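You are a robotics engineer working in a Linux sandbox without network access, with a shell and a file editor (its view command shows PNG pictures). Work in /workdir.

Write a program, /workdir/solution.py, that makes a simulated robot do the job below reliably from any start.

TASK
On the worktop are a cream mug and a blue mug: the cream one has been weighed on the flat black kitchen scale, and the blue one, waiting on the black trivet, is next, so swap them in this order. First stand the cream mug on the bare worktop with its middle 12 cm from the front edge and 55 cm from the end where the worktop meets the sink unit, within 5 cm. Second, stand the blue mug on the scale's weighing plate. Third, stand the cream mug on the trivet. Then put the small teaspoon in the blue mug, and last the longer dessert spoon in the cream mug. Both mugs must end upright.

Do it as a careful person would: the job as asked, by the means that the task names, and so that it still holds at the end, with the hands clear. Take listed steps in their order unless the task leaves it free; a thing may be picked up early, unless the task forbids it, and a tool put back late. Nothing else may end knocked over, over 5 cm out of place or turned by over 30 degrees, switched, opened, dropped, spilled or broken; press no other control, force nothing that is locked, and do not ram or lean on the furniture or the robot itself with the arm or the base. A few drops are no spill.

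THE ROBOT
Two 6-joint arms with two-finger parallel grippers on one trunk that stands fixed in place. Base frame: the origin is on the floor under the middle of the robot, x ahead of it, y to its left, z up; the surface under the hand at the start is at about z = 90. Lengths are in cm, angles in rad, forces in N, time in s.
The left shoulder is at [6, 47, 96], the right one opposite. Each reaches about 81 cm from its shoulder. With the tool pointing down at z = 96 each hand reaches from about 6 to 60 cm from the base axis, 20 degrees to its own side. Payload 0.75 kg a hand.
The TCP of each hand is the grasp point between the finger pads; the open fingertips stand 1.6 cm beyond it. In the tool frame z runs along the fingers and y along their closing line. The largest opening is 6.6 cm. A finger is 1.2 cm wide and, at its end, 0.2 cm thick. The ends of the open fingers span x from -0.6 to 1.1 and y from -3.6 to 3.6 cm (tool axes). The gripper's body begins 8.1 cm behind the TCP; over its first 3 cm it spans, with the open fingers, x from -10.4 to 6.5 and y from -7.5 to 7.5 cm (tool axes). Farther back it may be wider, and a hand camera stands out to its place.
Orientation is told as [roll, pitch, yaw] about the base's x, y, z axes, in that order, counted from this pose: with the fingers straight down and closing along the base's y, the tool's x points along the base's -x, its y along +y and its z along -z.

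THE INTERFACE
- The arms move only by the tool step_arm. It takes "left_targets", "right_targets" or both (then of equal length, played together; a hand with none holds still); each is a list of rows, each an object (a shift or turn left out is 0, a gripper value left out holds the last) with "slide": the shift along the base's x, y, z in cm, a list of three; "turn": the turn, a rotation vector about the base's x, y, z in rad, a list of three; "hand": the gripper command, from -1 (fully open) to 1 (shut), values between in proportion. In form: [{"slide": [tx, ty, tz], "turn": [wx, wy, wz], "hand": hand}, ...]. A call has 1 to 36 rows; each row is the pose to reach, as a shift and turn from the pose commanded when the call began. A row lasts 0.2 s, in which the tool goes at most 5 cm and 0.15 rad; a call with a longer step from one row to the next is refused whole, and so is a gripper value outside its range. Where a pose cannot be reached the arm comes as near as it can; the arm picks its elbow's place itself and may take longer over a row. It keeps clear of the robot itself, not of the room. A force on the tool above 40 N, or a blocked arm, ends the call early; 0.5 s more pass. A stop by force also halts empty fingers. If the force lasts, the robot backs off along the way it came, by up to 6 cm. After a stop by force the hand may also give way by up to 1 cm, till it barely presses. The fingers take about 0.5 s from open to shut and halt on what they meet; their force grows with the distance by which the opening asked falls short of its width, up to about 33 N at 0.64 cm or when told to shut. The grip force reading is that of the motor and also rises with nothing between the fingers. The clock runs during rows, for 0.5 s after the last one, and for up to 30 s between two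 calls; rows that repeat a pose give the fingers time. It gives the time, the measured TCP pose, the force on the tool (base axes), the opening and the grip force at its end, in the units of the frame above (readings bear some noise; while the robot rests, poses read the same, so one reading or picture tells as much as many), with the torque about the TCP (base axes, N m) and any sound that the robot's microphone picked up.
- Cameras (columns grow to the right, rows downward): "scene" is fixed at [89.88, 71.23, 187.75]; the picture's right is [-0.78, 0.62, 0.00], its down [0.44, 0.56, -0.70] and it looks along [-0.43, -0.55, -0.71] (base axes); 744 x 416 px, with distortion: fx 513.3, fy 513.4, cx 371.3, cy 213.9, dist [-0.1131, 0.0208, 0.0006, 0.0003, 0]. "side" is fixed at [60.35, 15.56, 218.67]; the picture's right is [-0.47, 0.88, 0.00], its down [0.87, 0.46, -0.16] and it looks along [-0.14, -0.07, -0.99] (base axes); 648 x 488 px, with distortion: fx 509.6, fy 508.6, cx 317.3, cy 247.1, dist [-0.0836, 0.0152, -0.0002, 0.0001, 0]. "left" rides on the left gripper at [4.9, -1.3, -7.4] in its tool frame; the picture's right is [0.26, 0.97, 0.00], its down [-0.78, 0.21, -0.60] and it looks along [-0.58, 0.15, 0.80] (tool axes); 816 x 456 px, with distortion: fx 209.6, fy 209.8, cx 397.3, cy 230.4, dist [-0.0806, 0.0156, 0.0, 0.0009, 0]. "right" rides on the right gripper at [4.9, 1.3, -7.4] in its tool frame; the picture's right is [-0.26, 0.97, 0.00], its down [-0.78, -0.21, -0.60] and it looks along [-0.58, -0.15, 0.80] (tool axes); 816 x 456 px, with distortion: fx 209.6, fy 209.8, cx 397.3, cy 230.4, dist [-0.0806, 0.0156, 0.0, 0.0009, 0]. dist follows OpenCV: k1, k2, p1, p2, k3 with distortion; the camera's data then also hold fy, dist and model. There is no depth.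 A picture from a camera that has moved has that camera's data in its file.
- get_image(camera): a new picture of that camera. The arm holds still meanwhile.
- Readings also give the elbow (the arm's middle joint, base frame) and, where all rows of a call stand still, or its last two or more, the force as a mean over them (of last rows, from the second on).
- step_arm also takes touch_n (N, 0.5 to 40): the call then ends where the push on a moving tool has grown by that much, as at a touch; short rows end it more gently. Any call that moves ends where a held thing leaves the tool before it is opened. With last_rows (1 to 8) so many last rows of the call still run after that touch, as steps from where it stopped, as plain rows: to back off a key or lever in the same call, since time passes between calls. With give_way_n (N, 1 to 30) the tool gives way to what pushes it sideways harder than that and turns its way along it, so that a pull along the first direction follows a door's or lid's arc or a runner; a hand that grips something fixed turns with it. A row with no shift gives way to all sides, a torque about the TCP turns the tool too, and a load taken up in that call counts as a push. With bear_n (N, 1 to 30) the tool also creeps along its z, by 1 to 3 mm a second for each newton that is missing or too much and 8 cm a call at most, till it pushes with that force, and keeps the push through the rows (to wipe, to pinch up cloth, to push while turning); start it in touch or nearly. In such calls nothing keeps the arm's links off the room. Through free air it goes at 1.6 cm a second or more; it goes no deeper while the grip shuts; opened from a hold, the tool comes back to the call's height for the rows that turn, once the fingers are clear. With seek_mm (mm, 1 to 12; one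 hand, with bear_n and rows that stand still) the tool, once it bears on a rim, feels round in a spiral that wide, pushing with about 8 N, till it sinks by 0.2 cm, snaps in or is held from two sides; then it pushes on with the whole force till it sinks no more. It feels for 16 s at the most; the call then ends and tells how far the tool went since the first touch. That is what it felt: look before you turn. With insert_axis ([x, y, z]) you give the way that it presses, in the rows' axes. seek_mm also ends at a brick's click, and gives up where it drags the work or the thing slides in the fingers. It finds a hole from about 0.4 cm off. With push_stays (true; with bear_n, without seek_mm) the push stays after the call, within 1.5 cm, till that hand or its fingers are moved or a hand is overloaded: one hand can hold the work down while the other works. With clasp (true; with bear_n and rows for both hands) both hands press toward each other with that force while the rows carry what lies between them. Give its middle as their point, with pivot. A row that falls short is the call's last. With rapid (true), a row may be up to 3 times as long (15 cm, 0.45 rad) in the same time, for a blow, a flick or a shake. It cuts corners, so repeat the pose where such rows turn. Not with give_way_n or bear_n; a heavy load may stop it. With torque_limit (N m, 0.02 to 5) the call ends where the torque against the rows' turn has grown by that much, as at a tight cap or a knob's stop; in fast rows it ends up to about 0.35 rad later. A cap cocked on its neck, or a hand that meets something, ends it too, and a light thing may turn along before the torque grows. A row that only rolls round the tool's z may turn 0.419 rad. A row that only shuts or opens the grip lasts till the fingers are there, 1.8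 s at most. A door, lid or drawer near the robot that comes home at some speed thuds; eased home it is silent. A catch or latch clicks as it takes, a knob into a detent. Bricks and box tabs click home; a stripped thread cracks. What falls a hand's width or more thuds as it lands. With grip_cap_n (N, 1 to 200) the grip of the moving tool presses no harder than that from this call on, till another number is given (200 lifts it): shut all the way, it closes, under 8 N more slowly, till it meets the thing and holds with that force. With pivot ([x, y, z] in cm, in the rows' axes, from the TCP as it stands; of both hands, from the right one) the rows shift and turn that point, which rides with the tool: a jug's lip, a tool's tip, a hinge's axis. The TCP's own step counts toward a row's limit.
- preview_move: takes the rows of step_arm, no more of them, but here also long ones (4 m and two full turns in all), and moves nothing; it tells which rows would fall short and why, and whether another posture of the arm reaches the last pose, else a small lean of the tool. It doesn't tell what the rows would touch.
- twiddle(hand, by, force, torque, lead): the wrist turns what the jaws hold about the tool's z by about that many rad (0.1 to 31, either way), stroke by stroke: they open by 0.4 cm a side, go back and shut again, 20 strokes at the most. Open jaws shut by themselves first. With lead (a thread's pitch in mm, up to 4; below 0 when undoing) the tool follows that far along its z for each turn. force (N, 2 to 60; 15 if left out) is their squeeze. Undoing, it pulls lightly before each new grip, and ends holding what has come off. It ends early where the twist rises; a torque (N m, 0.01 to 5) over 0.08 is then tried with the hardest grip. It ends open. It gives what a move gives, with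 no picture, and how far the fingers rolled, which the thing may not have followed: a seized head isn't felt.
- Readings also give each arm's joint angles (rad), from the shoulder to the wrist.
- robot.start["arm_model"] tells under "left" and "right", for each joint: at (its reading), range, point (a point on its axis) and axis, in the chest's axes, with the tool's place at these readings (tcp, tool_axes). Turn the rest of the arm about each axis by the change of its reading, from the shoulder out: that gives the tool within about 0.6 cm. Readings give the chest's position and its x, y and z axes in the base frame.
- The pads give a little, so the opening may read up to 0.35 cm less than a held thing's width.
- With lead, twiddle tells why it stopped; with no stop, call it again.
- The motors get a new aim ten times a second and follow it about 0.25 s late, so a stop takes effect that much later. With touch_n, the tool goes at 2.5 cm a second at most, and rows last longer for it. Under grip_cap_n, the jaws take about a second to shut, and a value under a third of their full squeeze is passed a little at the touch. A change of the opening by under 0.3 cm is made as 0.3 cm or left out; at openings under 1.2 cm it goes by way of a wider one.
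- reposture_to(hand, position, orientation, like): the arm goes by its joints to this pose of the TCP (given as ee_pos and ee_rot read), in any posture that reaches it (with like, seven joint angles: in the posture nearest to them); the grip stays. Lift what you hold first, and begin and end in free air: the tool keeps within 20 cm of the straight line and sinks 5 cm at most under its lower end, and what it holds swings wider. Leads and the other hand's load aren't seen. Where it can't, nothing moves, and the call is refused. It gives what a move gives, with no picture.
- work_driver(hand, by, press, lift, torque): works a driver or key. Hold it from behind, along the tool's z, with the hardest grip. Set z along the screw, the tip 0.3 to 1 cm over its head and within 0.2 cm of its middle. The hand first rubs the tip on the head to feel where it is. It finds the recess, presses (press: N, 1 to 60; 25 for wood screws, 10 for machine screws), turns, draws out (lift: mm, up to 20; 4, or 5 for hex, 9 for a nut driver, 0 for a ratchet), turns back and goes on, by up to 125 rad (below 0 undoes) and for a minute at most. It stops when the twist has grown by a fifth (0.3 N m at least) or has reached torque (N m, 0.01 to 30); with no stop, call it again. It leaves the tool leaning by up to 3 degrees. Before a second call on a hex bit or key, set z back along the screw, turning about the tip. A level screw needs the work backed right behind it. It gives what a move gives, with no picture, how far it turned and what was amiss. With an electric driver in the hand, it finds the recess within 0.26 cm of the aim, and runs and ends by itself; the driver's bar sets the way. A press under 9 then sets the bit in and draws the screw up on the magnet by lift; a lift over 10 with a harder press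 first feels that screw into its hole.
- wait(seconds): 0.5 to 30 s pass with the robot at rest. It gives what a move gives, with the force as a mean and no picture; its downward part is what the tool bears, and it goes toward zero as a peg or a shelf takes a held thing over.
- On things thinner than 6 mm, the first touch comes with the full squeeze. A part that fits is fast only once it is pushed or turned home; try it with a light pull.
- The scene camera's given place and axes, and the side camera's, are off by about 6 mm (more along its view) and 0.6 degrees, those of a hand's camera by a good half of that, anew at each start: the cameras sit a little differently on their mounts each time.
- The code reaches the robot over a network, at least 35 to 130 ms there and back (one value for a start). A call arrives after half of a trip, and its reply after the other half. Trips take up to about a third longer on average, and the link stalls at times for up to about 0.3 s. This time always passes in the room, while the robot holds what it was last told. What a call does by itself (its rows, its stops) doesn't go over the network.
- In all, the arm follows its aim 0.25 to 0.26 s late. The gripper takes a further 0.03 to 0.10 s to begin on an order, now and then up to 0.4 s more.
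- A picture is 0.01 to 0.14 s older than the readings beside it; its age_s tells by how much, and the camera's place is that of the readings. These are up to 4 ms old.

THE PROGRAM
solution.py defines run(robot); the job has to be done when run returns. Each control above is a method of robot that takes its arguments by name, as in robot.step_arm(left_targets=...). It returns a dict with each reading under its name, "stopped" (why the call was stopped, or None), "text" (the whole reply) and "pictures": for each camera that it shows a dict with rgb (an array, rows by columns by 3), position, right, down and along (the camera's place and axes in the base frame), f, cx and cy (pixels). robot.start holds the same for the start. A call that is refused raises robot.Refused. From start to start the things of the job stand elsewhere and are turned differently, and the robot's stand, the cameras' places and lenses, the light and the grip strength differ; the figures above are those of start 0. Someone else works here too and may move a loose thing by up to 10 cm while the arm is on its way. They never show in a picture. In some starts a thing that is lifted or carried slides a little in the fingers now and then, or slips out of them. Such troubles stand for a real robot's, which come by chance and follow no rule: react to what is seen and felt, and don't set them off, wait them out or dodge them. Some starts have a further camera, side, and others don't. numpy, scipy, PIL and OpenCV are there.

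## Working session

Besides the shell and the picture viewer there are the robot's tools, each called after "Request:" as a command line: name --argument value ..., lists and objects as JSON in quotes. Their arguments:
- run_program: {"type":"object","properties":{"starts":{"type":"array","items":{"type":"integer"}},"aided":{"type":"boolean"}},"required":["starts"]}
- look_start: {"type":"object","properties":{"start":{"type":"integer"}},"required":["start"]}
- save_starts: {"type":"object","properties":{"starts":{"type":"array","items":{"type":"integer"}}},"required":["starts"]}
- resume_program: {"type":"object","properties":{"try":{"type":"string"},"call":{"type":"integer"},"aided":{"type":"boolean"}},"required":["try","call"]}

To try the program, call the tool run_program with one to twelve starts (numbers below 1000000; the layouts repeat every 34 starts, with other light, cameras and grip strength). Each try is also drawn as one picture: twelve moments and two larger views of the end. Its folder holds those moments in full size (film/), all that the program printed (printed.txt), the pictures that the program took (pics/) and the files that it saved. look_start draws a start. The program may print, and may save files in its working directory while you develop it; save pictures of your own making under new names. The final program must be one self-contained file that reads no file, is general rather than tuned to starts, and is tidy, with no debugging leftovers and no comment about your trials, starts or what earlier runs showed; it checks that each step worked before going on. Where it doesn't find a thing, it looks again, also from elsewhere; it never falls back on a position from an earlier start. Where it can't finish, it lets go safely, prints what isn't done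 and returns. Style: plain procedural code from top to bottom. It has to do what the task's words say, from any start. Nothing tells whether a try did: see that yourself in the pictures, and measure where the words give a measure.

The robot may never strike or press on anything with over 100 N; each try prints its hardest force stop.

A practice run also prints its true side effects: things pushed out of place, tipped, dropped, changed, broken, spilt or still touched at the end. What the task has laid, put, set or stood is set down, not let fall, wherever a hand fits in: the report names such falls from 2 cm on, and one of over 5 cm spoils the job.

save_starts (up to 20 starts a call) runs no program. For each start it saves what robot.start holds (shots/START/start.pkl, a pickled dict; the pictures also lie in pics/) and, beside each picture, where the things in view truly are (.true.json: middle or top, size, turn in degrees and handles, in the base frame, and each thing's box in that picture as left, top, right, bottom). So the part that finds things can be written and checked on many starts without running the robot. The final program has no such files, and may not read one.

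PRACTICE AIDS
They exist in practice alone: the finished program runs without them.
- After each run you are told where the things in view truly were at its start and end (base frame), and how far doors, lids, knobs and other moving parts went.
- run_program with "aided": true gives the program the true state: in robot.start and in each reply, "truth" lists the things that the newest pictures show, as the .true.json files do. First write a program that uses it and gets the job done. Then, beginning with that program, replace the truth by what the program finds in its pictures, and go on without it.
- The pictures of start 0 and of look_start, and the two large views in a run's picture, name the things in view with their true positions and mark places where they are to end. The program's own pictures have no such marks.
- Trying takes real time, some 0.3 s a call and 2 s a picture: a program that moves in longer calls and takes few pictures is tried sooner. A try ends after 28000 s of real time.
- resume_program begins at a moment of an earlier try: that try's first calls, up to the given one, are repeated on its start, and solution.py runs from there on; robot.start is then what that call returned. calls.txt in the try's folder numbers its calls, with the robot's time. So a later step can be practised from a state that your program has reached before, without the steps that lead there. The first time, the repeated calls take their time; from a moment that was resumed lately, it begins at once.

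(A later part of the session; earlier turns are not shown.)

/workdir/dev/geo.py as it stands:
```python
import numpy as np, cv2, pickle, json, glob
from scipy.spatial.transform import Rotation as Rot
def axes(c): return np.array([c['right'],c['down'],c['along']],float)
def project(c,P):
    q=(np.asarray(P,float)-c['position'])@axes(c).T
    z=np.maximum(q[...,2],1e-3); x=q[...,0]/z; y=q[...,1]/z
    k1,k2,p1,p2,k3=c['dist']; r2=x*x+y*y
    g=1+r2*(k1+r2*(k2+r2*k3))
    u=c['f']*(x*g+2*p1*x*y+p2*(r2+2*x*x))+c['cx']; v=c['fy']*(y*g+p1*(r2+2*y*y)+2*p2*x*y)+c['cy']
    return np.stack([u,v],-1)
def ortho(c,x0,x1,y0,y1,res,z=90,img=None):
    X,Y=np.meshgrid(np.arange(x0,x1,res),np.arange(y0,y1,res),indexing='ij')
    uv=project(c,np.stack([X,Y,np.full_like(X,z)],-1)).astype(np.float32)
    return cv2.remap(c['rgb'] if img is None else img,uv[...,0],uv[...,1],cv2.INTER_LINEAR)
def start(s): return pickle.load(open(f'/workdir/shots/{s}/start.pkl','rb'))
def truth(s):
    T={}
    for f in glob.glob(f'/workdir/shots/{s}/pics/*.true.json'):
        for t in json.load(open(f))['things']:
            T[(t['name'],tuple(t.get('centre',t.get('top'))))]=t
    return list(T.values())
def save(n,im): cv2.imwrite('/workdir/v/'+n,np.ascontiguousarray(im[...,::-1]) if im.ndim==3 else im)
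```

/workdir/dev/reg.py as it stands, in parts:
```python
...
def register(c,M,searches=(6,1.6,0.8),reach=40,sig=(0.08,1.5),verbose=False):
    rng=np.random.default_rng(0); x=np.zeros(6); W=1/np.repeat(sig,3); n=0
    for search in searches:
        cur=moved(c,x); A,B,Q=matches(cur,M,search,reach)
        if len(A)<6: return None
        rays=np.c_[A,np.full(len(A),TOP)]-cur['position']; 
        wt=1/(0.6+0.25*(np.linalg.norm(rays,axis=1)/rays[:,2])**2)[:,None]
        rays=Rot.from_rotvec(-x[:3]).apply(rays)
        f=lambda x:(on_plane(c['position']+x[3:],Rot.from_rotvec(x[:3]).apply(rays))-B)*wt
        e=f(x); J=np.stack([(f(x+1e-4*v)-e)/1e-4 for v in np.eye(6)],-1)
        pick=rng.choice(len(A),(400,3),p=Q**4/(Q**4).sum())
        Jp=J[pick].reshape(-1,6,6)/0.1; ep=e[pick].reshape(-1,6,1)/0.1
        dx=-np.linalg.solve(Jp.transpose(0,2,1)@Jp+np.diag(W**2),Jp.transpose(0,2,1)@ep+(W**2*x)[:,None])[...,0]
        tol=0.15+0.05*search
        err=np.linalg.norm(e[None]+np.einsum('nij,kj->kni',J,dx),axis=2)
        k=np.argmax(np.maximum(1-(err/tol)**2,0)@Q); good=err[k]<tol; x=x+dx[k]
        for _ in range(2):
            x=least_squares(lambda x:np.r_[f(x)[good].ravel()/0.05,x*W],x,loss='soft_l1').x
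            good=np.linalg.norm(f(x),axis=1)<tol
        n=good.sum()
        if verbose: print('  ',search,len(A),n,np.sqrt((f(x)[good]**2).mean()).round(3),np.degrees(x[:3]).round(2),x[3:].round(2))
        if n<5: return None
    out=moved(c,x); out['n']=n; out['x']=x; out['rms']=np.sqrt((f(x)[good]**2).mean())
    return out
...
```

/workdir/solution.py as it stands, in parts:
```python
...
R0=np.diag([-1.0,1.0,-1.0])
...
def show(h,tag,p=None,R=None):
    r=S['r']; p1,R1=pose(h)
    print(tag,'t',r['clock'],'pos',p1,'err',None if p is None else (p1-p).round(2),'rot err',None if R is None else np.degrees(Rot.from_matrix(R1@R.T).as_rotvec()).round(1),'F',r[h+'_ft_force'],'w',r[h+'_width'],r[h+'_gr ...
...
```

```bash
mkdir -p /workdir/src; cd /workdir; cat > src/a_head.py <<'E'
"""Swap two mugs between a kitchen scale and a trivet, then put a spoon in each.

The speckle of the worktop serves as a map: every hand picture is matched to it, which
gives the true pose of the hand and calibrates the arm. Things are found by fitting their
shapes to the pictures. Mugs are carried by a pinch on the rim, spoons by the handle's end.
Lengths are in cm and angles in rad, in the base frame.
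"""
import cv2
import numpy as np
from scipy.optimize import least_squares
from scipy.spatial.transform import Rotation

HANDS = ("left", "right")
UP = np.array([0.0, 0.0, 1.0])
TOP = 90.0                          # height of the worktop
AREA = (14, 92, -70, 76)            # mapped part of its plane: x from, x to, y from, y to
CELL = 0.2                          # cell size of the speckle map

JOINTS = [0, 1, 3, 4, 5, 6]         # the readings that belong to real joints
TOOL_DOWN = np.diag([-1.0, 1.0, -1.0])
FULL_OPENING = 6.6
FINGERTIP = 1.6                     # how far the fingers stand beyond the grasp point
FINGER_OUTLINE = np.array([[0.94, 4.32, -0.5], [0.52, 3.33, 1.6], [-0.45, 3.3, 1.6], [-0.82, 3.3, -0.5]])

MUG_RADIUS, MUG_WALL, MUG_HEIGHT, MUG_FLOOR, MUG_HANDLE = 3.9, 0.4, 9.5, 1.0, 7.7
STAND_HEIGHT = 1.8                  # of both the scale and the trivet


class Trouble(Exception):
    """A step cannot be done."""


E
cat > src/b_geom.py <<'E'
# ---------------------------------------------------------------- geometry and cameras

def turn(vector):
    return Rotation.from_rotvec(vector).as_matrix()


def turn_of(matrix):
    return Rotation.from_matrix(matrix).as_rotvec()


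def level(angle):
    """Level unit vector(s) at this heading."""
    return np.stack([np.cos(angle), np.sin(angle), np.zeros_like(angle)], -1)


def wrap(angle):
    return (angle + np.pi) % (2 * np.pi) - np.pi


def at_height(xy, z):
    xy = np.asarray(xy, float)[..., :2]
    return np.concatenate([xy, np.full(xy.shape[:-1] + (1,), z)], -1)


def length(vectors):
    return np.linalg.norm(vectors, axis=-1)


def blur(image, sigma):
    return cv2.GaussianBlur(image, (0, 0), sigma)


def sample(image, pixels):
    """Values of an image at an array of (column, row) positions."""
    grid = pixels.reshape(-1, pixels.shape[-2], 2).astype(np.float32)
    values = cv2.remap(image, grid, None, cv2.INTER_LINEAR, borderMode=cv2.BORDER_REPLICATE)
    return values.reshape(pixels.shape[:-1] + image.shape[2:])


def climb(score, guess, spread, rounds=8, tries=300):
    """Maximise a vectorised score by a narrowing random search. Gives the place and its score."""
    random = np.random.default_rng(0)
    best, spread = np.array(guess, float), np.array(spread, float)
    for _ in range(rounds):
        trials = best + spread * random.standard_normal((tries, len(best)))
        trials[0] = best
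        scores = score(trials)
        best, spread = trials[np.argmax(scores)], spread * 0.6
    return best, scores.max()


def camera_of(picture):
    u, _, vt = np.linalg.svd(np.array([picture["right"], picture["down"], picture["along"]], float))
    return {"rgb": np.ascontiguousarray(picture["rgb"], np.uint8), "axes": u @ vt,
            "position": np.array(picture["position"], float),
            "focal": np.array([picture["f"], picture.get("fy", picture["f"])], float),
            "centre": np.array([picture["cx"], picture["cy"]], float),
            "dist": np.array(picture.get("dist", np.zeros(5)), float)}


def shifted(camera, change):
    """The camera turned by change[:3] and moved by change[3:]."""
    return dict(camera, axes=camera["axes"] @ turn(change[:3]).T, position=camera["position"] + change[3:])


def project(camera, points):
    local = (points - camera["position"]) @ camera["axes"].T
    depth = np.maximum(local[..., 2], 1e-3)
    x, y = local[..., 0] / depth, local[..., 1] / depth
    k1, k2, p1, p2, k3 = camera["dist"]
    r2 = np.minimum(x * x + y * y, 9.0)
    gain = 1 + r2 * (k1 + r2 * (k2 + r2 * k3))
    bent = np.stack([x * gain + 2 * p1 * x * y + p2 * (r2 + 2 * x * x),
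                     y * gain + 2 * p2 * x * y + p1 * (r2 + 2 * y * y)], -1)
    return np.clip(bent * camera["focal"] + camera["centre"], -3000, 3000)


def in_picture(camera, pixels):
    rows, columns = camera["rgb"].shape[:2]
    return ((pixels > 1) & (pixels < [columns - 2, rows - 2])).all(-1)


def on_worktop(position, rays):
    return position[:2] + rays[:, :2] * (TOP - position[2]) / np.minimum(rays[:, 2:], -1e-3)


def grid_of(box, cell, z):
    """Middles of the cells of a level box; rows run along x and columns along y."""
    xs = np.arange(box[0] + cell / 2, box[1], cell)
    ys = np.arange(box[2] + cell / 2, box[3], cell)
    return at_height(np.stack(np.meshgrid(xs, ys, indexing="ij"), -1), z)


def gray_of(camera):
    return cv2.cvtColor(camera["rgb"], cv2.COLOR_RGB2GRAY).astype(np.float32)


# ---------------------------------------------------------------- true camera poses from the speckle

def speckle(camera, box):
    """The fine pattern of the worktop as seen from above, at unit contrast; zero out of view."""
    pixels = project(camera, grid_of(box, CELL / 2, TOP))
    image = cv2.resize(sample(gray_of(camera), pixels), None, fx=0.5, fy=0.5, interpolation=cv2.INTER_AREA)
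    fine = blur(image, 0.6) - blur(image, 2.0)
    return fine / np.sqrt(blur(fine * fine, 3) + 0.7) * in_picture(camera, pixels[::2, ::2])


def speckle_matches(camera, chart, search, box, step=3.0):
    """Patches of a picture: where its pose puts them, where the map has them, and how well they match."""
    pattern = speckle(camera, box)
    size, margin, stride = round(5.0 / CELL), round(search / CELL), round(step / CELL)
    chart = np.pad(chart, margin)[round((box[0] - AREA[0]) / CELL):, round((box[2] - AREA[2]) / CELL):]
    found = []
    for i in range(0, pattern.shape[0] - size, stride):
        for j in range(0, pattern.shape[1] - size, stride):
            patch = pattern[i:i + size, j:j + size]
            if patch.std() < 0.6 or not patch.all():
                continue
            window = chart[i:i + size + 2 * margin, j:j + size + 2 * margin]
            fit = cv2.matchTemplate(window, patch, cv2.TM_CCORR) / (patch.size * patch.std())
            _, peak, _, (column, row) = cv2.minMaxLoc(fit)
            if peak < 0.36 or min(row, column) == 0 or max(row, column) == 2 * margin:
                continue
            near = fit[row - 1:row + 2, column - 1:column + 2]
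            skew = (near[2, 0] + near[0, 2] - near[2, 2] - near[0, 0]) / 4
            bend = np.array([[2 * peak - near[0, 1] - near[2, 1], skew], [skew, 2 * peak - near[1, 0] - near[1, 2]]])
            if np.linalg.eigvalsh(bend)[0] < 0.06 * peak:
                continue
            fraction = np.linalg.solve(bend, [near[2, 1] - near[0, 1], near[1, 2] - near[1, 0]]) / 2
            seen = np.array([box[0], box[2]]) + (np.array([i, j]) + size / 2) * CELL
            found.append([*seen, *(seen + (np.array([row, column]) - margin + fraction) * CELL), peak])
    found = np.array(found).reshape(-1, 5)
    return found[:, :2], found[:, 2:4], found[:, 4]


def box_seen(camera):
    """The part of the map that is near enough to a camera for its speckle to show."""
    x, y = np.round(camera["position"][:2])
    reach = 200 if camera["position"][2] > TOP + 60 else 45
    return max(AREA[0], x - reach), min(AREA[1], x + reach), max(AREA[2], y - reach), min(AREA[3], y + reach)


def slant_noise(rays):
    """Relative uncertainty of a point on the worktop that is seen along these rays."""
    return (0.6 + 0.25 * (length(rays) / rays[:, 2]) ** 2)[:, None]


def register(camera, chart, searches):
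    """The camera at the pose where its picture matches the map, or None."""
    random = np.random.default_rng(0)
    prior = 1 / np.repeat([0.08, 1.5], 3)
    change = np.zeros(6)
    for search in searches:
        current = shifted(camera, change)
        seen, true, quality = speckle_matches(current, chart, search, box_seen(camera))
        if len(seen) < 6:
            return None
        rays = at_height(seen, TOP) - current["position"]
        noise, rays = slant_noise(rays), rays @ turn(change[:3])

        def miss(x):
            return (on_worktop(camera["position"] + x[3:], rays @ turn(x[:3]).T) - true) / noise

        error = miss(change)
        slope = np.stack([(miss(change + 1e-4 * v) - error) / 1e-4 for v in np.eye(6)], -1)
        triples = random.choice(len(seen), (400, 3), p=quality ** 4 / (quality ** 4).sum())
        a, b = slope[triples].reshape(-1, 6, 6) / 0.1, error[triples].reshape(-1, 6, 1) / 0.1
        steps = -np.linalg.solve(a.mT @ a + np.diag(prior ** 2), a.mT @ b + (prior ** 2 * change)[:, None])[..., 0]
        tolerance = 0.15 + 0.05 * search
        left = length(error + np.einsum("nij,kj->kni", slope, steps))
        best = np.argmax(np.maximum(1 - (left / tolerance) ** 2, 0) @ quality)
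        good, change = left[best] < tolerance, change + steps[best]
        for _ in range(2):
            fit = least_squares(lambda x: np.r_[miss(x)[good].ravel() / 0.05, x * prior], change, loss="soft_l1")
            change = fit.x
            good = length(miss(change)) < tolerance
    if good.sum() < max(12, 0.5 * len(good)):
        return None
    return dict(shifted(camera, change), doubt=4 * np.linalg.inv(fit.jac.T @ fit.jac))


def adjust_together(given, tools):
    """Poses of all cameras at which their views of the worktop agree and stray least from those given."""
    changes = {name: np.zeros(6) for name in given}
    for searches in ((6, 1.6), (0.8,)):
        scene = shifted(given["scene"], changes["scene"])
        chart, pairs = speckle(scene, AREA), {}
        for name in sorted(set(given) - {"scene"}):
            camera = register(shifted(given[name], changes[name]), chart, searches)
            if camera is None:
                continue
            changes[name] = np.r_[turn_of(camera["axes"].T @ given[name]["axes"]),
                                  camera["position"] - given[name]["position"]]
            seen, true, _ = speckle_matches(camera, chart, 0.8, box_seen(camera), 3.0 if name in tools else 5.0)
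            good = length(seen - true) < 0.35
            own = at_height(seen[good], TOP) - camera["position"]
            other = at_height(true[good], TOP) - scene["position"]
            pairs[name] = own @ turn(changes[name][:3]), other @ turn(changes["scene"][:3]), 0.03 * slant_noise(own)
        names = ["scene", *pairs]

        def misses(vector):
            trial = dict(zip(names, vector.reshape(-1, 6)))
            place = {name: given[name]["position"] + trial[name][3:] for name in names}
            size = (place["scene"][2] - TOP) / (scene["position"][2] - TOP)
            parts = []
            for name, (own, other, noise) in pairs.items():
                gap = (on_worktop(place[name], own @ turn(trial[name][:3]).T)
                       - on_worktop(place["scene"], other @ turn(trial["scene"][:3]).T))
                parts.append((gap / noise / size).ravel())
            for name, x in trial.items():
                if name in tools:
                    lever = tools[name] - given[name]["position"]
                    parts += [x[:3] / 0.05, (x[3:] + turn(x[:3]) @ lever - lever) / 0.4]
                else:
                    parts += [x[:3] / 0.007, given[name]["axes"] @ x[3:] / [0.5, 0.5, 0.9]]
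            return np.concatenate(parts)

        fit = least_squares(misses, np.concatenate([changes[name] for name in names]), loss="soft_l1", f_scale=2,
                            x_scale=np.tile(np.repeat([0.01, 1], 3), len(names)))
        changes.update(zip(names, fit.x.reshape(-1, 6)))
    return {name: shifted(given[name], changes[name]) for name in names}


E
cat > src/c_arm.py <<'E'
# ---------------------------------------------------------------- the arms

def new_arm(start, hand):
    """Model and state of an arm.

    errors holds six joint offsets and the turn and shift of the camera on its mount, then a shift of the map.
    grip is the true grasp point in the frame of the tool that carries the camera.
    """
    model, chest = start["arm_model"][hand], np.array(start["chest position"], float)
    axes = np.array(model["axis"], float)[JOINTS]
    arm = {"at": np.array(model["at"])[JOINTS], "range": np.array(model["range"])[JOINTS],
           "axes": axes / length(axes)[:, None], "points": np.array(model["point"])[JOINTS] + chest,
           "tcp": np.array(model["tcp"]) + chest,
           "tool": Rotation.from_matrix(np.array(model["tool_axes"]).T).as_matrix(),
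           "errors": np.zeros(15), "doubt": np.diag(np.repeat([0.012, 0.05, 0.006, 0.3, 0.3], 3) ** 2),
           "grip": np.zeros(3), "fingertips": [], "lag bias": np.zeros((2, 6)), "load": 0.0}
    arm["shoulder"] = arm["points"][1]
    take_reading(arm, start, hand)
    arm["command"] = arm["joints"] + lag_limits(arm, arm["joints"]).mean(0)
    camera = camera_of(start["pictures"][hand])
    position, rotation = chain(arm, arm["joints"])[:2]
    arm["mount"] = rotation.T @ (camera["position"] - position), camera["axes"] @ rotation
    return arm


def take_reading(arm, reply, hand):
    arm["joints"] = np.array(reply[hand + "_joint angles"], float)[JOINTS]
    arm["opening"] = reply[hand + "_width"]


def chain(arm, joints):
    """Position and rotation of the tool, and axes and points of the joints, by the nominal model."""
    rotation, shift, axes, points = np.eye(3), np.zeros(3), [], []
    for axis, point, step in zip(arm["axes"], arm["points"], turn(arm["axes"] * (joints - arm["at"])[:, None])):
        axes.append(rotation @ axis)
        points.append(rotation @ point + shift)
        shift, rotation = shift + rotation @ (point - step @ point), rotation @ step
    return rotation @ arm["tcp"] + shift, rotation @ arm["tool"], np.array(axes), np.array(points)


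def true_chain(arm, joints, point):
    """As chain, but calibrated, and for a given point of the tool."""
    errors = arm["errors"]
    position, rotation, axes, points = chain(arm, joints + errors[:6])
    position = position + rotation @ errors[9:12] + errors[12:]
    rotation = rotation @ turn(errors[6:9])
    return position + rotation @ point, rotation, axes, points


def pose(arm):
    """True position of the grasp point and true rotation of the tool."""
    return true_chain(arm, arm["joints"], arm["grip"])[:2]


def solve(arm, position, rotation, joints):
    """Joint readings near the given ones that put the grasp point at this pose, and by how much they miss it."""
    for _ in range(40):
        here, facing, axes, points = true_chain(arm, joints, arm["grip"])
        miss = np.r_[position - here, 20 * turn_of(rotation @ facing.T)]
        if length(miss) < 0.01:
            break
        slope = np.vstack([np.cross(axes, here - points).T, 20 * axes.T])
        step = np.linalg.solve(slope.T @ slope + np.diag([0.5, 0.5, 0.5, 8, 0.5, 8]), slope.T @ miss)
        joints = np.clip(joints + np.clip(step, -0.3, 0.3), *joint_limits(arm))
    return joints, length(miss)


def joint_limits(arm):
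    """Limits with a margin; the elbow always keeps some bend."""
    low, high = arm["range"][:, 0] + 0.02, arm["range"][:, 1] - 0.02
    low[2] = 0.52
    return low, high


def heading_to(arm, point):
    return np.arctan2(point[1] - arm["shoulder"][1], point[0] - arm["shoulder"][0])


def reach_to(arm, point):
    return length(point[:2] - arm["shoulder"][:2])


def facing(arm, point, tilt, roll=0.0):
    """Rotation of a tool at this point whose fingers lean outward by tilt from straight down."""
    return turn(UP * heading_to(arm, point)) @ turn([0, -tilt, 0]) @ turn(UP * roll) @ TOOL_DOWN


def posture(arm, position, rotation):
    """Joint readings for a pose, with the elbow up and the forearm unrolled, and their miss."""
    heading = heading_to(arm, position)
    local = turn(-UP * heading) @ rotation
    tilt = np.arctan2(local[0, 2], -local[2, 2])
    roll = turn_of(turn([0, tilt, 0]) @ local @ TOOL_DOWN)[2]
    sign = np.sign(arm["axes"][:, 2])
    guess = np.array([heading * sign[0], 0.2, 1.3, 0, np.pi - 1.5 - tilt, roll * sign[5]])
    guess[3:] -= arm["errors"][3:6]
    return solve(arm, position, rotation, guess)


def can_reach(arm, position, rotation):
    return posture(arm, position, rotation)[1] < 0.15


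def lag_limits(arm, joints):
    """How far each joint's command must lead it to move it backward (row 0) or forward (row 1).

    Friction holds the shoulder and the elbow back in proportion to the weight that they lift.
    """
    position, _, _, points = chain(arm, joints)
    tool, elbow, wrist = (reach_to(arm, point) for point in (position, points[2], points[4]))
    elbow = np.copysign(elbow, joints[1] + 0.2)
    limits = np.array([[-1.5, -0.75 * (tool + wrist) / 2, -0.62 * ((tool + wrist) / 2 - elbow), -3, -5, -5],
                       [1.5, 2, 1, 3, 5, 5]])
    limits[:, [1, 2, 4]] -= arm["load"] * np.array([[0.25], [0.1]]) * [tool, tool - elbow, 3 * (tool - wrist)]
    return limits / 1000 + arm["lag bias"]


def path_to(arm, position, rotation, speed):
    """Joint readings, one set a row, on an easy way round the shoulder to a pose."""
    start, here = arm["joints"], pose(arm)[0]
    goal, miss = posture(arm, position, rotation)
    if miss > 1.0:
        raise Trouble("a place is out of reach")
    swing = turn_of(rotation @ pose(arm)[1].T)
    count = int(1.5 * max(length(position - here) / speed, np.abs(goal - start).max() / (0.06 * speed),
                          length(swing) / (0.035 * speed))) + 1
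    first, last = (np.array([heading_to(arm, p), reach_to(arm, p), p[2]]) for p in (here, position))
    path = []
    for share in (1 - np.cos(np.linspace(0, np.pi, count + 1)[1:-1])) / 2:
        heading, reach, z = first + share * (last - first)
        between = start + share * (goal - start)
        point = at_height(arm["shoulder"] + reach * level(heading), z)
        path.append(solve(arm, point, true_chain(arm, between, arm["grip"])[1], between)[0])
    return path + [goal]


def commands_for(arm, path):
    """Joint commands that make the soft joints follow a path, in steps that a row allows."""
    commands, before, lag = [arm["command"]], arm["joints"], arm["command"] - arm["joints"]
    for joints in path:
        limits, step = lag_limits(arm, joints), joints - before
        moving = np.abs(step) > 0.002
        lag = np.where(moving, np.where(step > 0, limits[1], limits[0]), lag)
        before = np.where(moving, joints, before)
        previous, command = commands[-1], before + lag
        (p0, r0), (p1, r1) = chain(arm, previous)[:2], chain(arm, command)[:2]
        parts = int(max(length(p1 - p0) / 4.5, length(turn_of(r1 @ r0.T)) / 0.135)) + 1
        commands += [previous + (command - previous) * (k + 1) / parts for k in range(parts)]
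    return commands[1:]


def step(world, hand, rows, **options):
    reply = world["robot"].step_arm(**{hand + "_targets": rows}, **options)
    for name, arm in world["arms"].items():
        take_reading(arm, reply, name)
    return reply


def follow(world, hand, path, learn):
    """Run along a path. Gives why the arm stopped early, or None."""
    arm = world["arms"][hand]
    commands = commands_for(arm, path)
    commands.append(commands[-1])
    approach = path[-1] - ([arm["joints"]] + path)[int(0.6 * len(path))]
    for first in range(0, len(commands), 36):
        origin, base = chain(arm, arm["command"])[:2]
        part = commands[first:first + 36]
        rows = [{"slide": (p - origin).tolist(), "turn": turn_of(r @ base.T).tolist()}
                for p, r, _, _ in (chain(arm, command) for command in part)]
        stopped = step(world, hand, rows)["stopped"]
        arm["command"] = part[-1]
        if stopped:
            arm["command"] = arm["joints"] + lag_limits(arm, arm["joints"]).mean(0)
            return stopped
    if learn:
        surprise = np.clip(arm["command"] - arm["joints"] - lag_limits(arm, arm["joints"]), -0.015, 0.015)
        for joint in (0, 1, 2, 4):
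            if abs(approach[joint]) > 0.002:
                side = int(approach[joint] > 0)
                arm["lag bias"][side, joint] += 0.7 * surprise[side, joint]
    return None


def move(world, hand, position, rotation, speed=3.5, within=None, free=True):
    """Bring the grasp point to a true pose; with within, correct till it is that near.

    free is False where the way may end against something. Gives why the arm stopped early, or None.
    """
    arm = world["arms"][hand]
    for _ in range(4):
        stopped = follow(world, hand, path_to(arm, position, rotation, speed), free)
        if stopped or within is None or length(pose(arm)[0] - position) < within:
            break
    return stopped


def set_opening(world, hand, opening):
    step(world, hand, [{"hand": float(np.clip(1 - 2 * opening / FULL_OPENING, -1, 1))}])


# ---------------------------------------------------------------- taking pictures

def hand_view(world, hand, picture):
    """A hand camera's picture with its true pose. A match with the map also improves the arm's calibration."""
    arm = world["arms"][hand]
    position, rotation, axes, points = true_chain(arm, arm["joints"], arm["mount"][0])
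    expected = dict(camera_of(picture), position=position, axes=arm["mount"][1] @ rotation.T, hand=hand)
    camera = (register(expected, world["map"], (1.6, 0.8)) if arm.get("calibrated") else None) \
        or register(expected, world["map"], (6, 1.6, 0.8))
    if camera is not None:
        lever = position - true_chain(arm, arm["joints"], np.zeros(3))[0]
        slope = np.block([[axes.T, rotation, np.zeros((3, 6))],
                          [np.cross(axes, position - points).T, np.cross(rotation.T, lever).T, rotation, np.eye(3)]])
        surprise = np.r_[turn_of(camera["axes"].T @ expected["axes"]), camera["position"] - position]
        doubt = arm["doubt"] + np.diag(np.repeat([0.001, 0.003, 0.002, 0.01, 0.05], 3) ** 2)
        noise = camera["doubt"] + np.diag(np.repeat([0.001, 0.03], 3) ** 2)
        gain = doubt @ slope.T @ np.linalg.inv(slope @ doubt @ slope.T + noise)
        arm["errors"], arm["doubt"] = arm["errors"] + gain @ surprise, doubt - gain @ slope @ doubt
        arm["calibrated"] = True
        position, rotation = true_chain(arm, arm["joints"], arm["mount"][0])[:2]
    camera = dict(expected, position=position, axes=arm["mount"][1] @ rotation.T, matched=camera is not None)
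    if arm["opening"] > FULL_OPENING - 0.1 and len(arm["fingertips"]) < 7:
        find_fingertips(arm, camera)
    return camera


def find_fingertips(arm, camera):
    """Fit the outline of the open fingers, to learn where they are from the camera."""
    origin, rotation = true_chain(arm, arm["joints"], np.zeros(3))[:2]
    image = blur(np.log(gray_of(camera) + 8), 0.8)

    def contrast(shifts):
        total = 0
        for side in (-1, 1):
            corners = project(camera, (FINGER_OUTLINE * [1, side, 1] + shifts[:, None]) @ rotation.T + origin)
            runs = np.diff(corners, axis=1)[:, :, None]
            outward = side * runs[..., ::-1] * [-1, 1] / length(runs)[..., None]
            edge = corners[:, :-1, None] + runs * np.linspace(0.08, 0.92, 10)[:, None]
            total = total + np.tanh(sample(image, edge + outward) - sample(image, edge - outward)).mean((1, 2))
        return total / 2

    shift, score = climb(contrast, [0.33, 0, 0.1], [0.35] * 3, tries=500)
    if score > 0.3:
        arm["fingertips"].append(np.r_[shift, score])
        fits = np.array(arm["fingertips"])
        arm["grip"] = np.median(fits[fits[:, 3] > 0.85 * fits[:, 3].max(), :3], axis=0)


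def look(world, name):
    """A new picture of a camera, with its true pose."""
    picture = world["robot"].get_image(camera=name)["pictures"][name]
    if name in HANDS:
        return hand_view(world, name, picture)
    return dict(world["fixed"][name], rgb=camera_of(picture)["rgb"])


def speckle_map(cameras):
    patterns = np.array([speckle(camera, AREA) for camera in cameras])
    return (patterns.sum(0) / np.sqrt(np.maximum((patterns != 0).sum(0), 1) ** 1.75)).astype(np.float32)


def set_up(robot):
    """Calibrate the cameras and the arms from the first pictures. Gives the world and those views."""
    start = robot.start
    pictures = dict(start["pictures"])
    for name in ("scene", *HANDS):
        if name not in pictures:
            pictures[name] = robot.get_image(camera=name)["pictures"][name]
    given = {name: camera_of(picture) for name, picture in pictures.items()}
    cameras = adjust_together(given, {hand: np.array(start[hand + "_ee_pos"]) for hand in HANDS})
    world = {"robot": robot, "fixed": {name: camera for name, camera in cameras.items() if name not in HANDS},
             "arms": {hand: new_arm(dict(start, pictures=pictures), hand) for hand in HANDS}}
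    world["map"] = speckle_map(world["fixed"].values())
    return world, [*world["fixed"].values(), *(hand_view(world, hand, pictures[hand]) for hand in HANDS)]


E
cat > dev/dbg.py <<'E'
import pickle, time
np.set_printoptions(linewidth=200,suppress=True,precision=2)
LOGF=open('log.txt','w'); CALLS=[]; LAST={}
def say(*a): print(*a,file=LOGF); LOGF.flush()
class Rec:
    def __init__(s,r): s.r=r; s.start=r.start; s.Refused=r.Refused; CALLS.append(('start',{},r.start)); LAST['truth']=r.start.get('truth')
    def __getattr__(s,n):
        def f(**k):
            r=getattr(s.r,n)(**k); CALLS.append((n,k,{a:b for a,b in r.items() if a not in('pictures','text')}))
            if r.get('truth') is not None: LAST['truth']=r['truth']
            if 'clock' in r: LAST['r']=r
            if r.get('stopped'): say('   STOP',len(CALLS)-1,r['stopped'])
            extra=[a for a in r if 'sound' in a or 'heard' in a]
            if extra: say('   SOUND',[r[a] for a in extra])
            return r
        return f
def dump(): pickle.dump(CALLS,open('calls.pkl','wb'))
def tr(name): return [t for t in LAST['truth'] or [] if t['name']==name]
def mugs_true():
    out=[]
    for t in tr('mug'):
        c=np.array(t['centre'],float); c-=1.85*level(np.radians(t['yaw'])); out.append((c,t['yaw'],t['tilt'],t['foot_top_z']))
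    return out
_move=move
def move(world,hand,position,rotation,*a,**k):
    n=len(CALLS); s=_move(world,hand,position,rotation,*a,**k); arm=world['arms'][hand]; p,R=pose(arm)
    say(f'  move {hand[0]} #{len(CALLS)-1} x{len(CALLS)-n} t={LAST["r"]["clock"]}',np.array(position),'err',p-position,np.degrees(turn_of(R@rotation.T)).round(1),'lag',((arm['command']-arm['joints'])*1000).round(),'w',arm['opening'],'F',LAST['r'][hand+'_ft_force'])
    return s
_hv=hand_view
def hand_view(world,hand,picture):
    arm=world['arms'][hand]; p0,R0=pose(arm); c=_hv(world,hand,picture); p,R=pose(arm)
    say(f'  view {hand[0]} #{len(CALLS)-1}',c['matched'],'dp',p-p0,'dr',np.degrees(turn_of(R@R0.T)).round(1),'grip',arm['grip'])
    return c
E
cat > dev/e3.py <<'E'
def rim_pose(arm,centre,rim,tilt,side,depth):
    # depth: insertion along the finger
    a=heading_to(arm,centre)
    near=-0.7/np.cos(tilt); far=depth*np.sin(tilt)+0.5*np.cos(tilt)
    half=(far-near)/2; inner=np.sqrt((MUG_RADIUS-MUG_WALL)**2-half**2); lat=(inner+MUG_RADIUS)/2
    a+=side*np.arcsin(lat/reach_to(arm,centre))
    u,n=level(a),level(a+np.pi/2)*side
    p=at_height(centre,rim)+n*lat+u*((depth-FINGERTIP)*np.sin(tilt)-(far+near)/2)-UP*(depth-FINGERTIP)*np.cos(tilt)
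    return p,facing(arm,p,tilt)
def run(robot):
    robot=Rec(robot)
    world,views=set_up(robot)
    h='left'; arm=world['arms'][h]; o='right'; oa=world['arms'][o]
    c=[m for m in mugs_true()]; c=max(c,key=lambda m:m[0][1])[0]; say('mug',c)
    p=np.array([33,-12,108.]); move(world,o,p+8*UP,facing(oa,p,0.3)); look(world,o); move(world,o,p,facing(oa,p,0.7)); look(world,o)
    for tilt,depth in ((30,3.0),(45,3.2),(55,3.4),(62,3.6)):
        tilt=np.radians(tilt)
        g,R=rim_pose(arm,c,101.3,tilt,1,depth)
        set_opening(world,h,6.6)
        hov=g+UP*6-level(heading_to(arm,g))*4
        if pose(arm)[0][2]>112: move(world,h,hov+4*UP,R)
        move(world,h,hov,R,within=0.4); look(world,h)
        set_opening(world,h,3.6)
        move(world,h,g+3*UP,R,within=0.25)
        move(world,h,g,R,speed=1.5,within=0.2); look(world,h)
        set_opening(world,h,0); say('closed',arm['opening'],LAST['r'][h+'_grasp_force']); look(world,o); say(mugs_true())
        arm['load']=1
        move(world,h,g+3*UP,R,speed=1.5); look(world,h); look(world,o); say('lifted',mugs_true())
        q=g+3*UP-8*level(heading_to(arm,g))
        move(world,h,q,R,speed=2); move(world,h,g+3*UP,R,speed=2);  look(world,o); say('carried',mugs_true())
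        move(world,h,g-0.2*UP,R,speed=1,free=False); look(world,o); say('down',mugs_true())
        set_opening(world,h,3.6); arm['load']=0
        move(world,h,g+5*UP,R,speed=1.5); look(world,o); say('released',mugs_true())
        c=max(mugs_true(),key=lambda m:m[0][1])[0]
    dump()
E
cat src/[abc]_*.py dev/dbg.py dev/e3.py > solution.py
cat > dev/offline.py <<'E'
import sys; sys.path.insert(0,'/workdir/dev')
import glob, pickle, json
exec(''.join(open(f).read() for f in sorted(glob.glob('/workdir/src/[a-y]_*.py'))))
from geo import start, truth, save
np.set_printoptions(linewidth=200,suppress=True,precision=2)
class Fake:
    def __init__(s,st): s.start=st
E
python3 - <<'E'
exec(open('/workdir/dev/offline.py').read())
import time
for s in (0,4,5):
    t0=time.time(); w,v=set_up(Fake(start(s)))
    for h in HANDS:
        a=w['arms'][h]; print(s,h,np.degrees(a['errors'][:9]),a['errors'][9:],a['grip'],pose(a)[0],time.time()-t0)
a=w['arms']['left']
for p,t,r in (([50,10,100],0.8,0),([30,20,92],0,2.8),([59,-6,114],1.57,0),([55,-7,102],1.0,0)):
    p=np.array(p,float); t0=time.time(); print(posture(a,p,facing(a,p,t,r)),time.time()-t0); P=path_to(a,p,facing(a,p,t,r),3.5); print(len(P),len(commands_for(a,P)),time.time()-t0)
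E
```

```text
0 left [ 0.76 -0.11 -0.05 -3.37  0.2  -3.27 -0.2  -0.01  0.05] [ 0.02 -0.25 -0.02 -0.02 -0.26  0.02] [-0.09 -0.04  0.03] [ 29.99  47.22 115.87] 4.988781690597534
0 right [ 0.26  0.02  0.06 -1.16 -1.04 -2.58  0.06 -0.02 -0.04] [ 0.01  0.05  0.05 -0.01  0.05 -0.05] [ 0.38  0.33 -0.04] [ 29.99 -46.81 115.67] 4.989508628845215
4 left [ 0.06 -0.47 -0.04 -0.96 -1.69  2.61 -0.05 -0.1  -0.04] [ 0.14 -0.09  0.07 -0.15 -0.1  -0.07] [ 0.5  -0.11  0.02] [ 29.65  46.96 115.81] 4.704373121261597
4 right [ 0.64 -0.49 -0.24 -1.85 -0.93 -1.89  0.16 -0.06 -0.03] [ 0.1   0.24 -0.04 -0.1   0.24  0.04] [ 0.7 -0.2  0.5] [ 29.33 -47.05 115.73] 4.705044984817505
5 left [-0.37 -0.09  0.06  2.34 -0.55  0.45  0.12 -0.03 -0.01] [ 0.05  0.16  0.05 -0.05  0.16 -0.05] [ 0.55 -0.06 -0.11] [ 29.56  46.67 115.86] 5.589361667633057
5 right [-0.33  0.11  0.02  2.42  0.52  0.93 -0.11  0.02  0.01] [-0.03 -0.12 -0.01  0.03 -0.12  0.01] [-0.07 -0.31 -0.02] [ 30.03 -46.92 115.77] 5.590044260025024
(array([ 0.71,  0.32,  1.54, -0.05,  0.5 ,  0.01]), np.float64(0.0029273629921961)) 0.0015451908111572266
20 20 0.025276899337768555
(array([ 0.84,  0.1 ,  1.93, -0.04,  1.12,  2.78]), np.float64(0.0026742492021501474)) 0.0015480518341064453
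24 24 0.030515432357788086
(array([ 0.8 ,  0.78,  0.75, -0.12,  0.06,  0.07]), np.float64(0.03130904609177256)) 0.01108098030090332
26 26 0.09589290618896484
(array([ 0.84,  0.87,  0.62, -0.05,  0.66,  0.  ]), np.float64(0.0003230152802215305)) 0.0017824172973632812
27 27 0.036805152893066406
```

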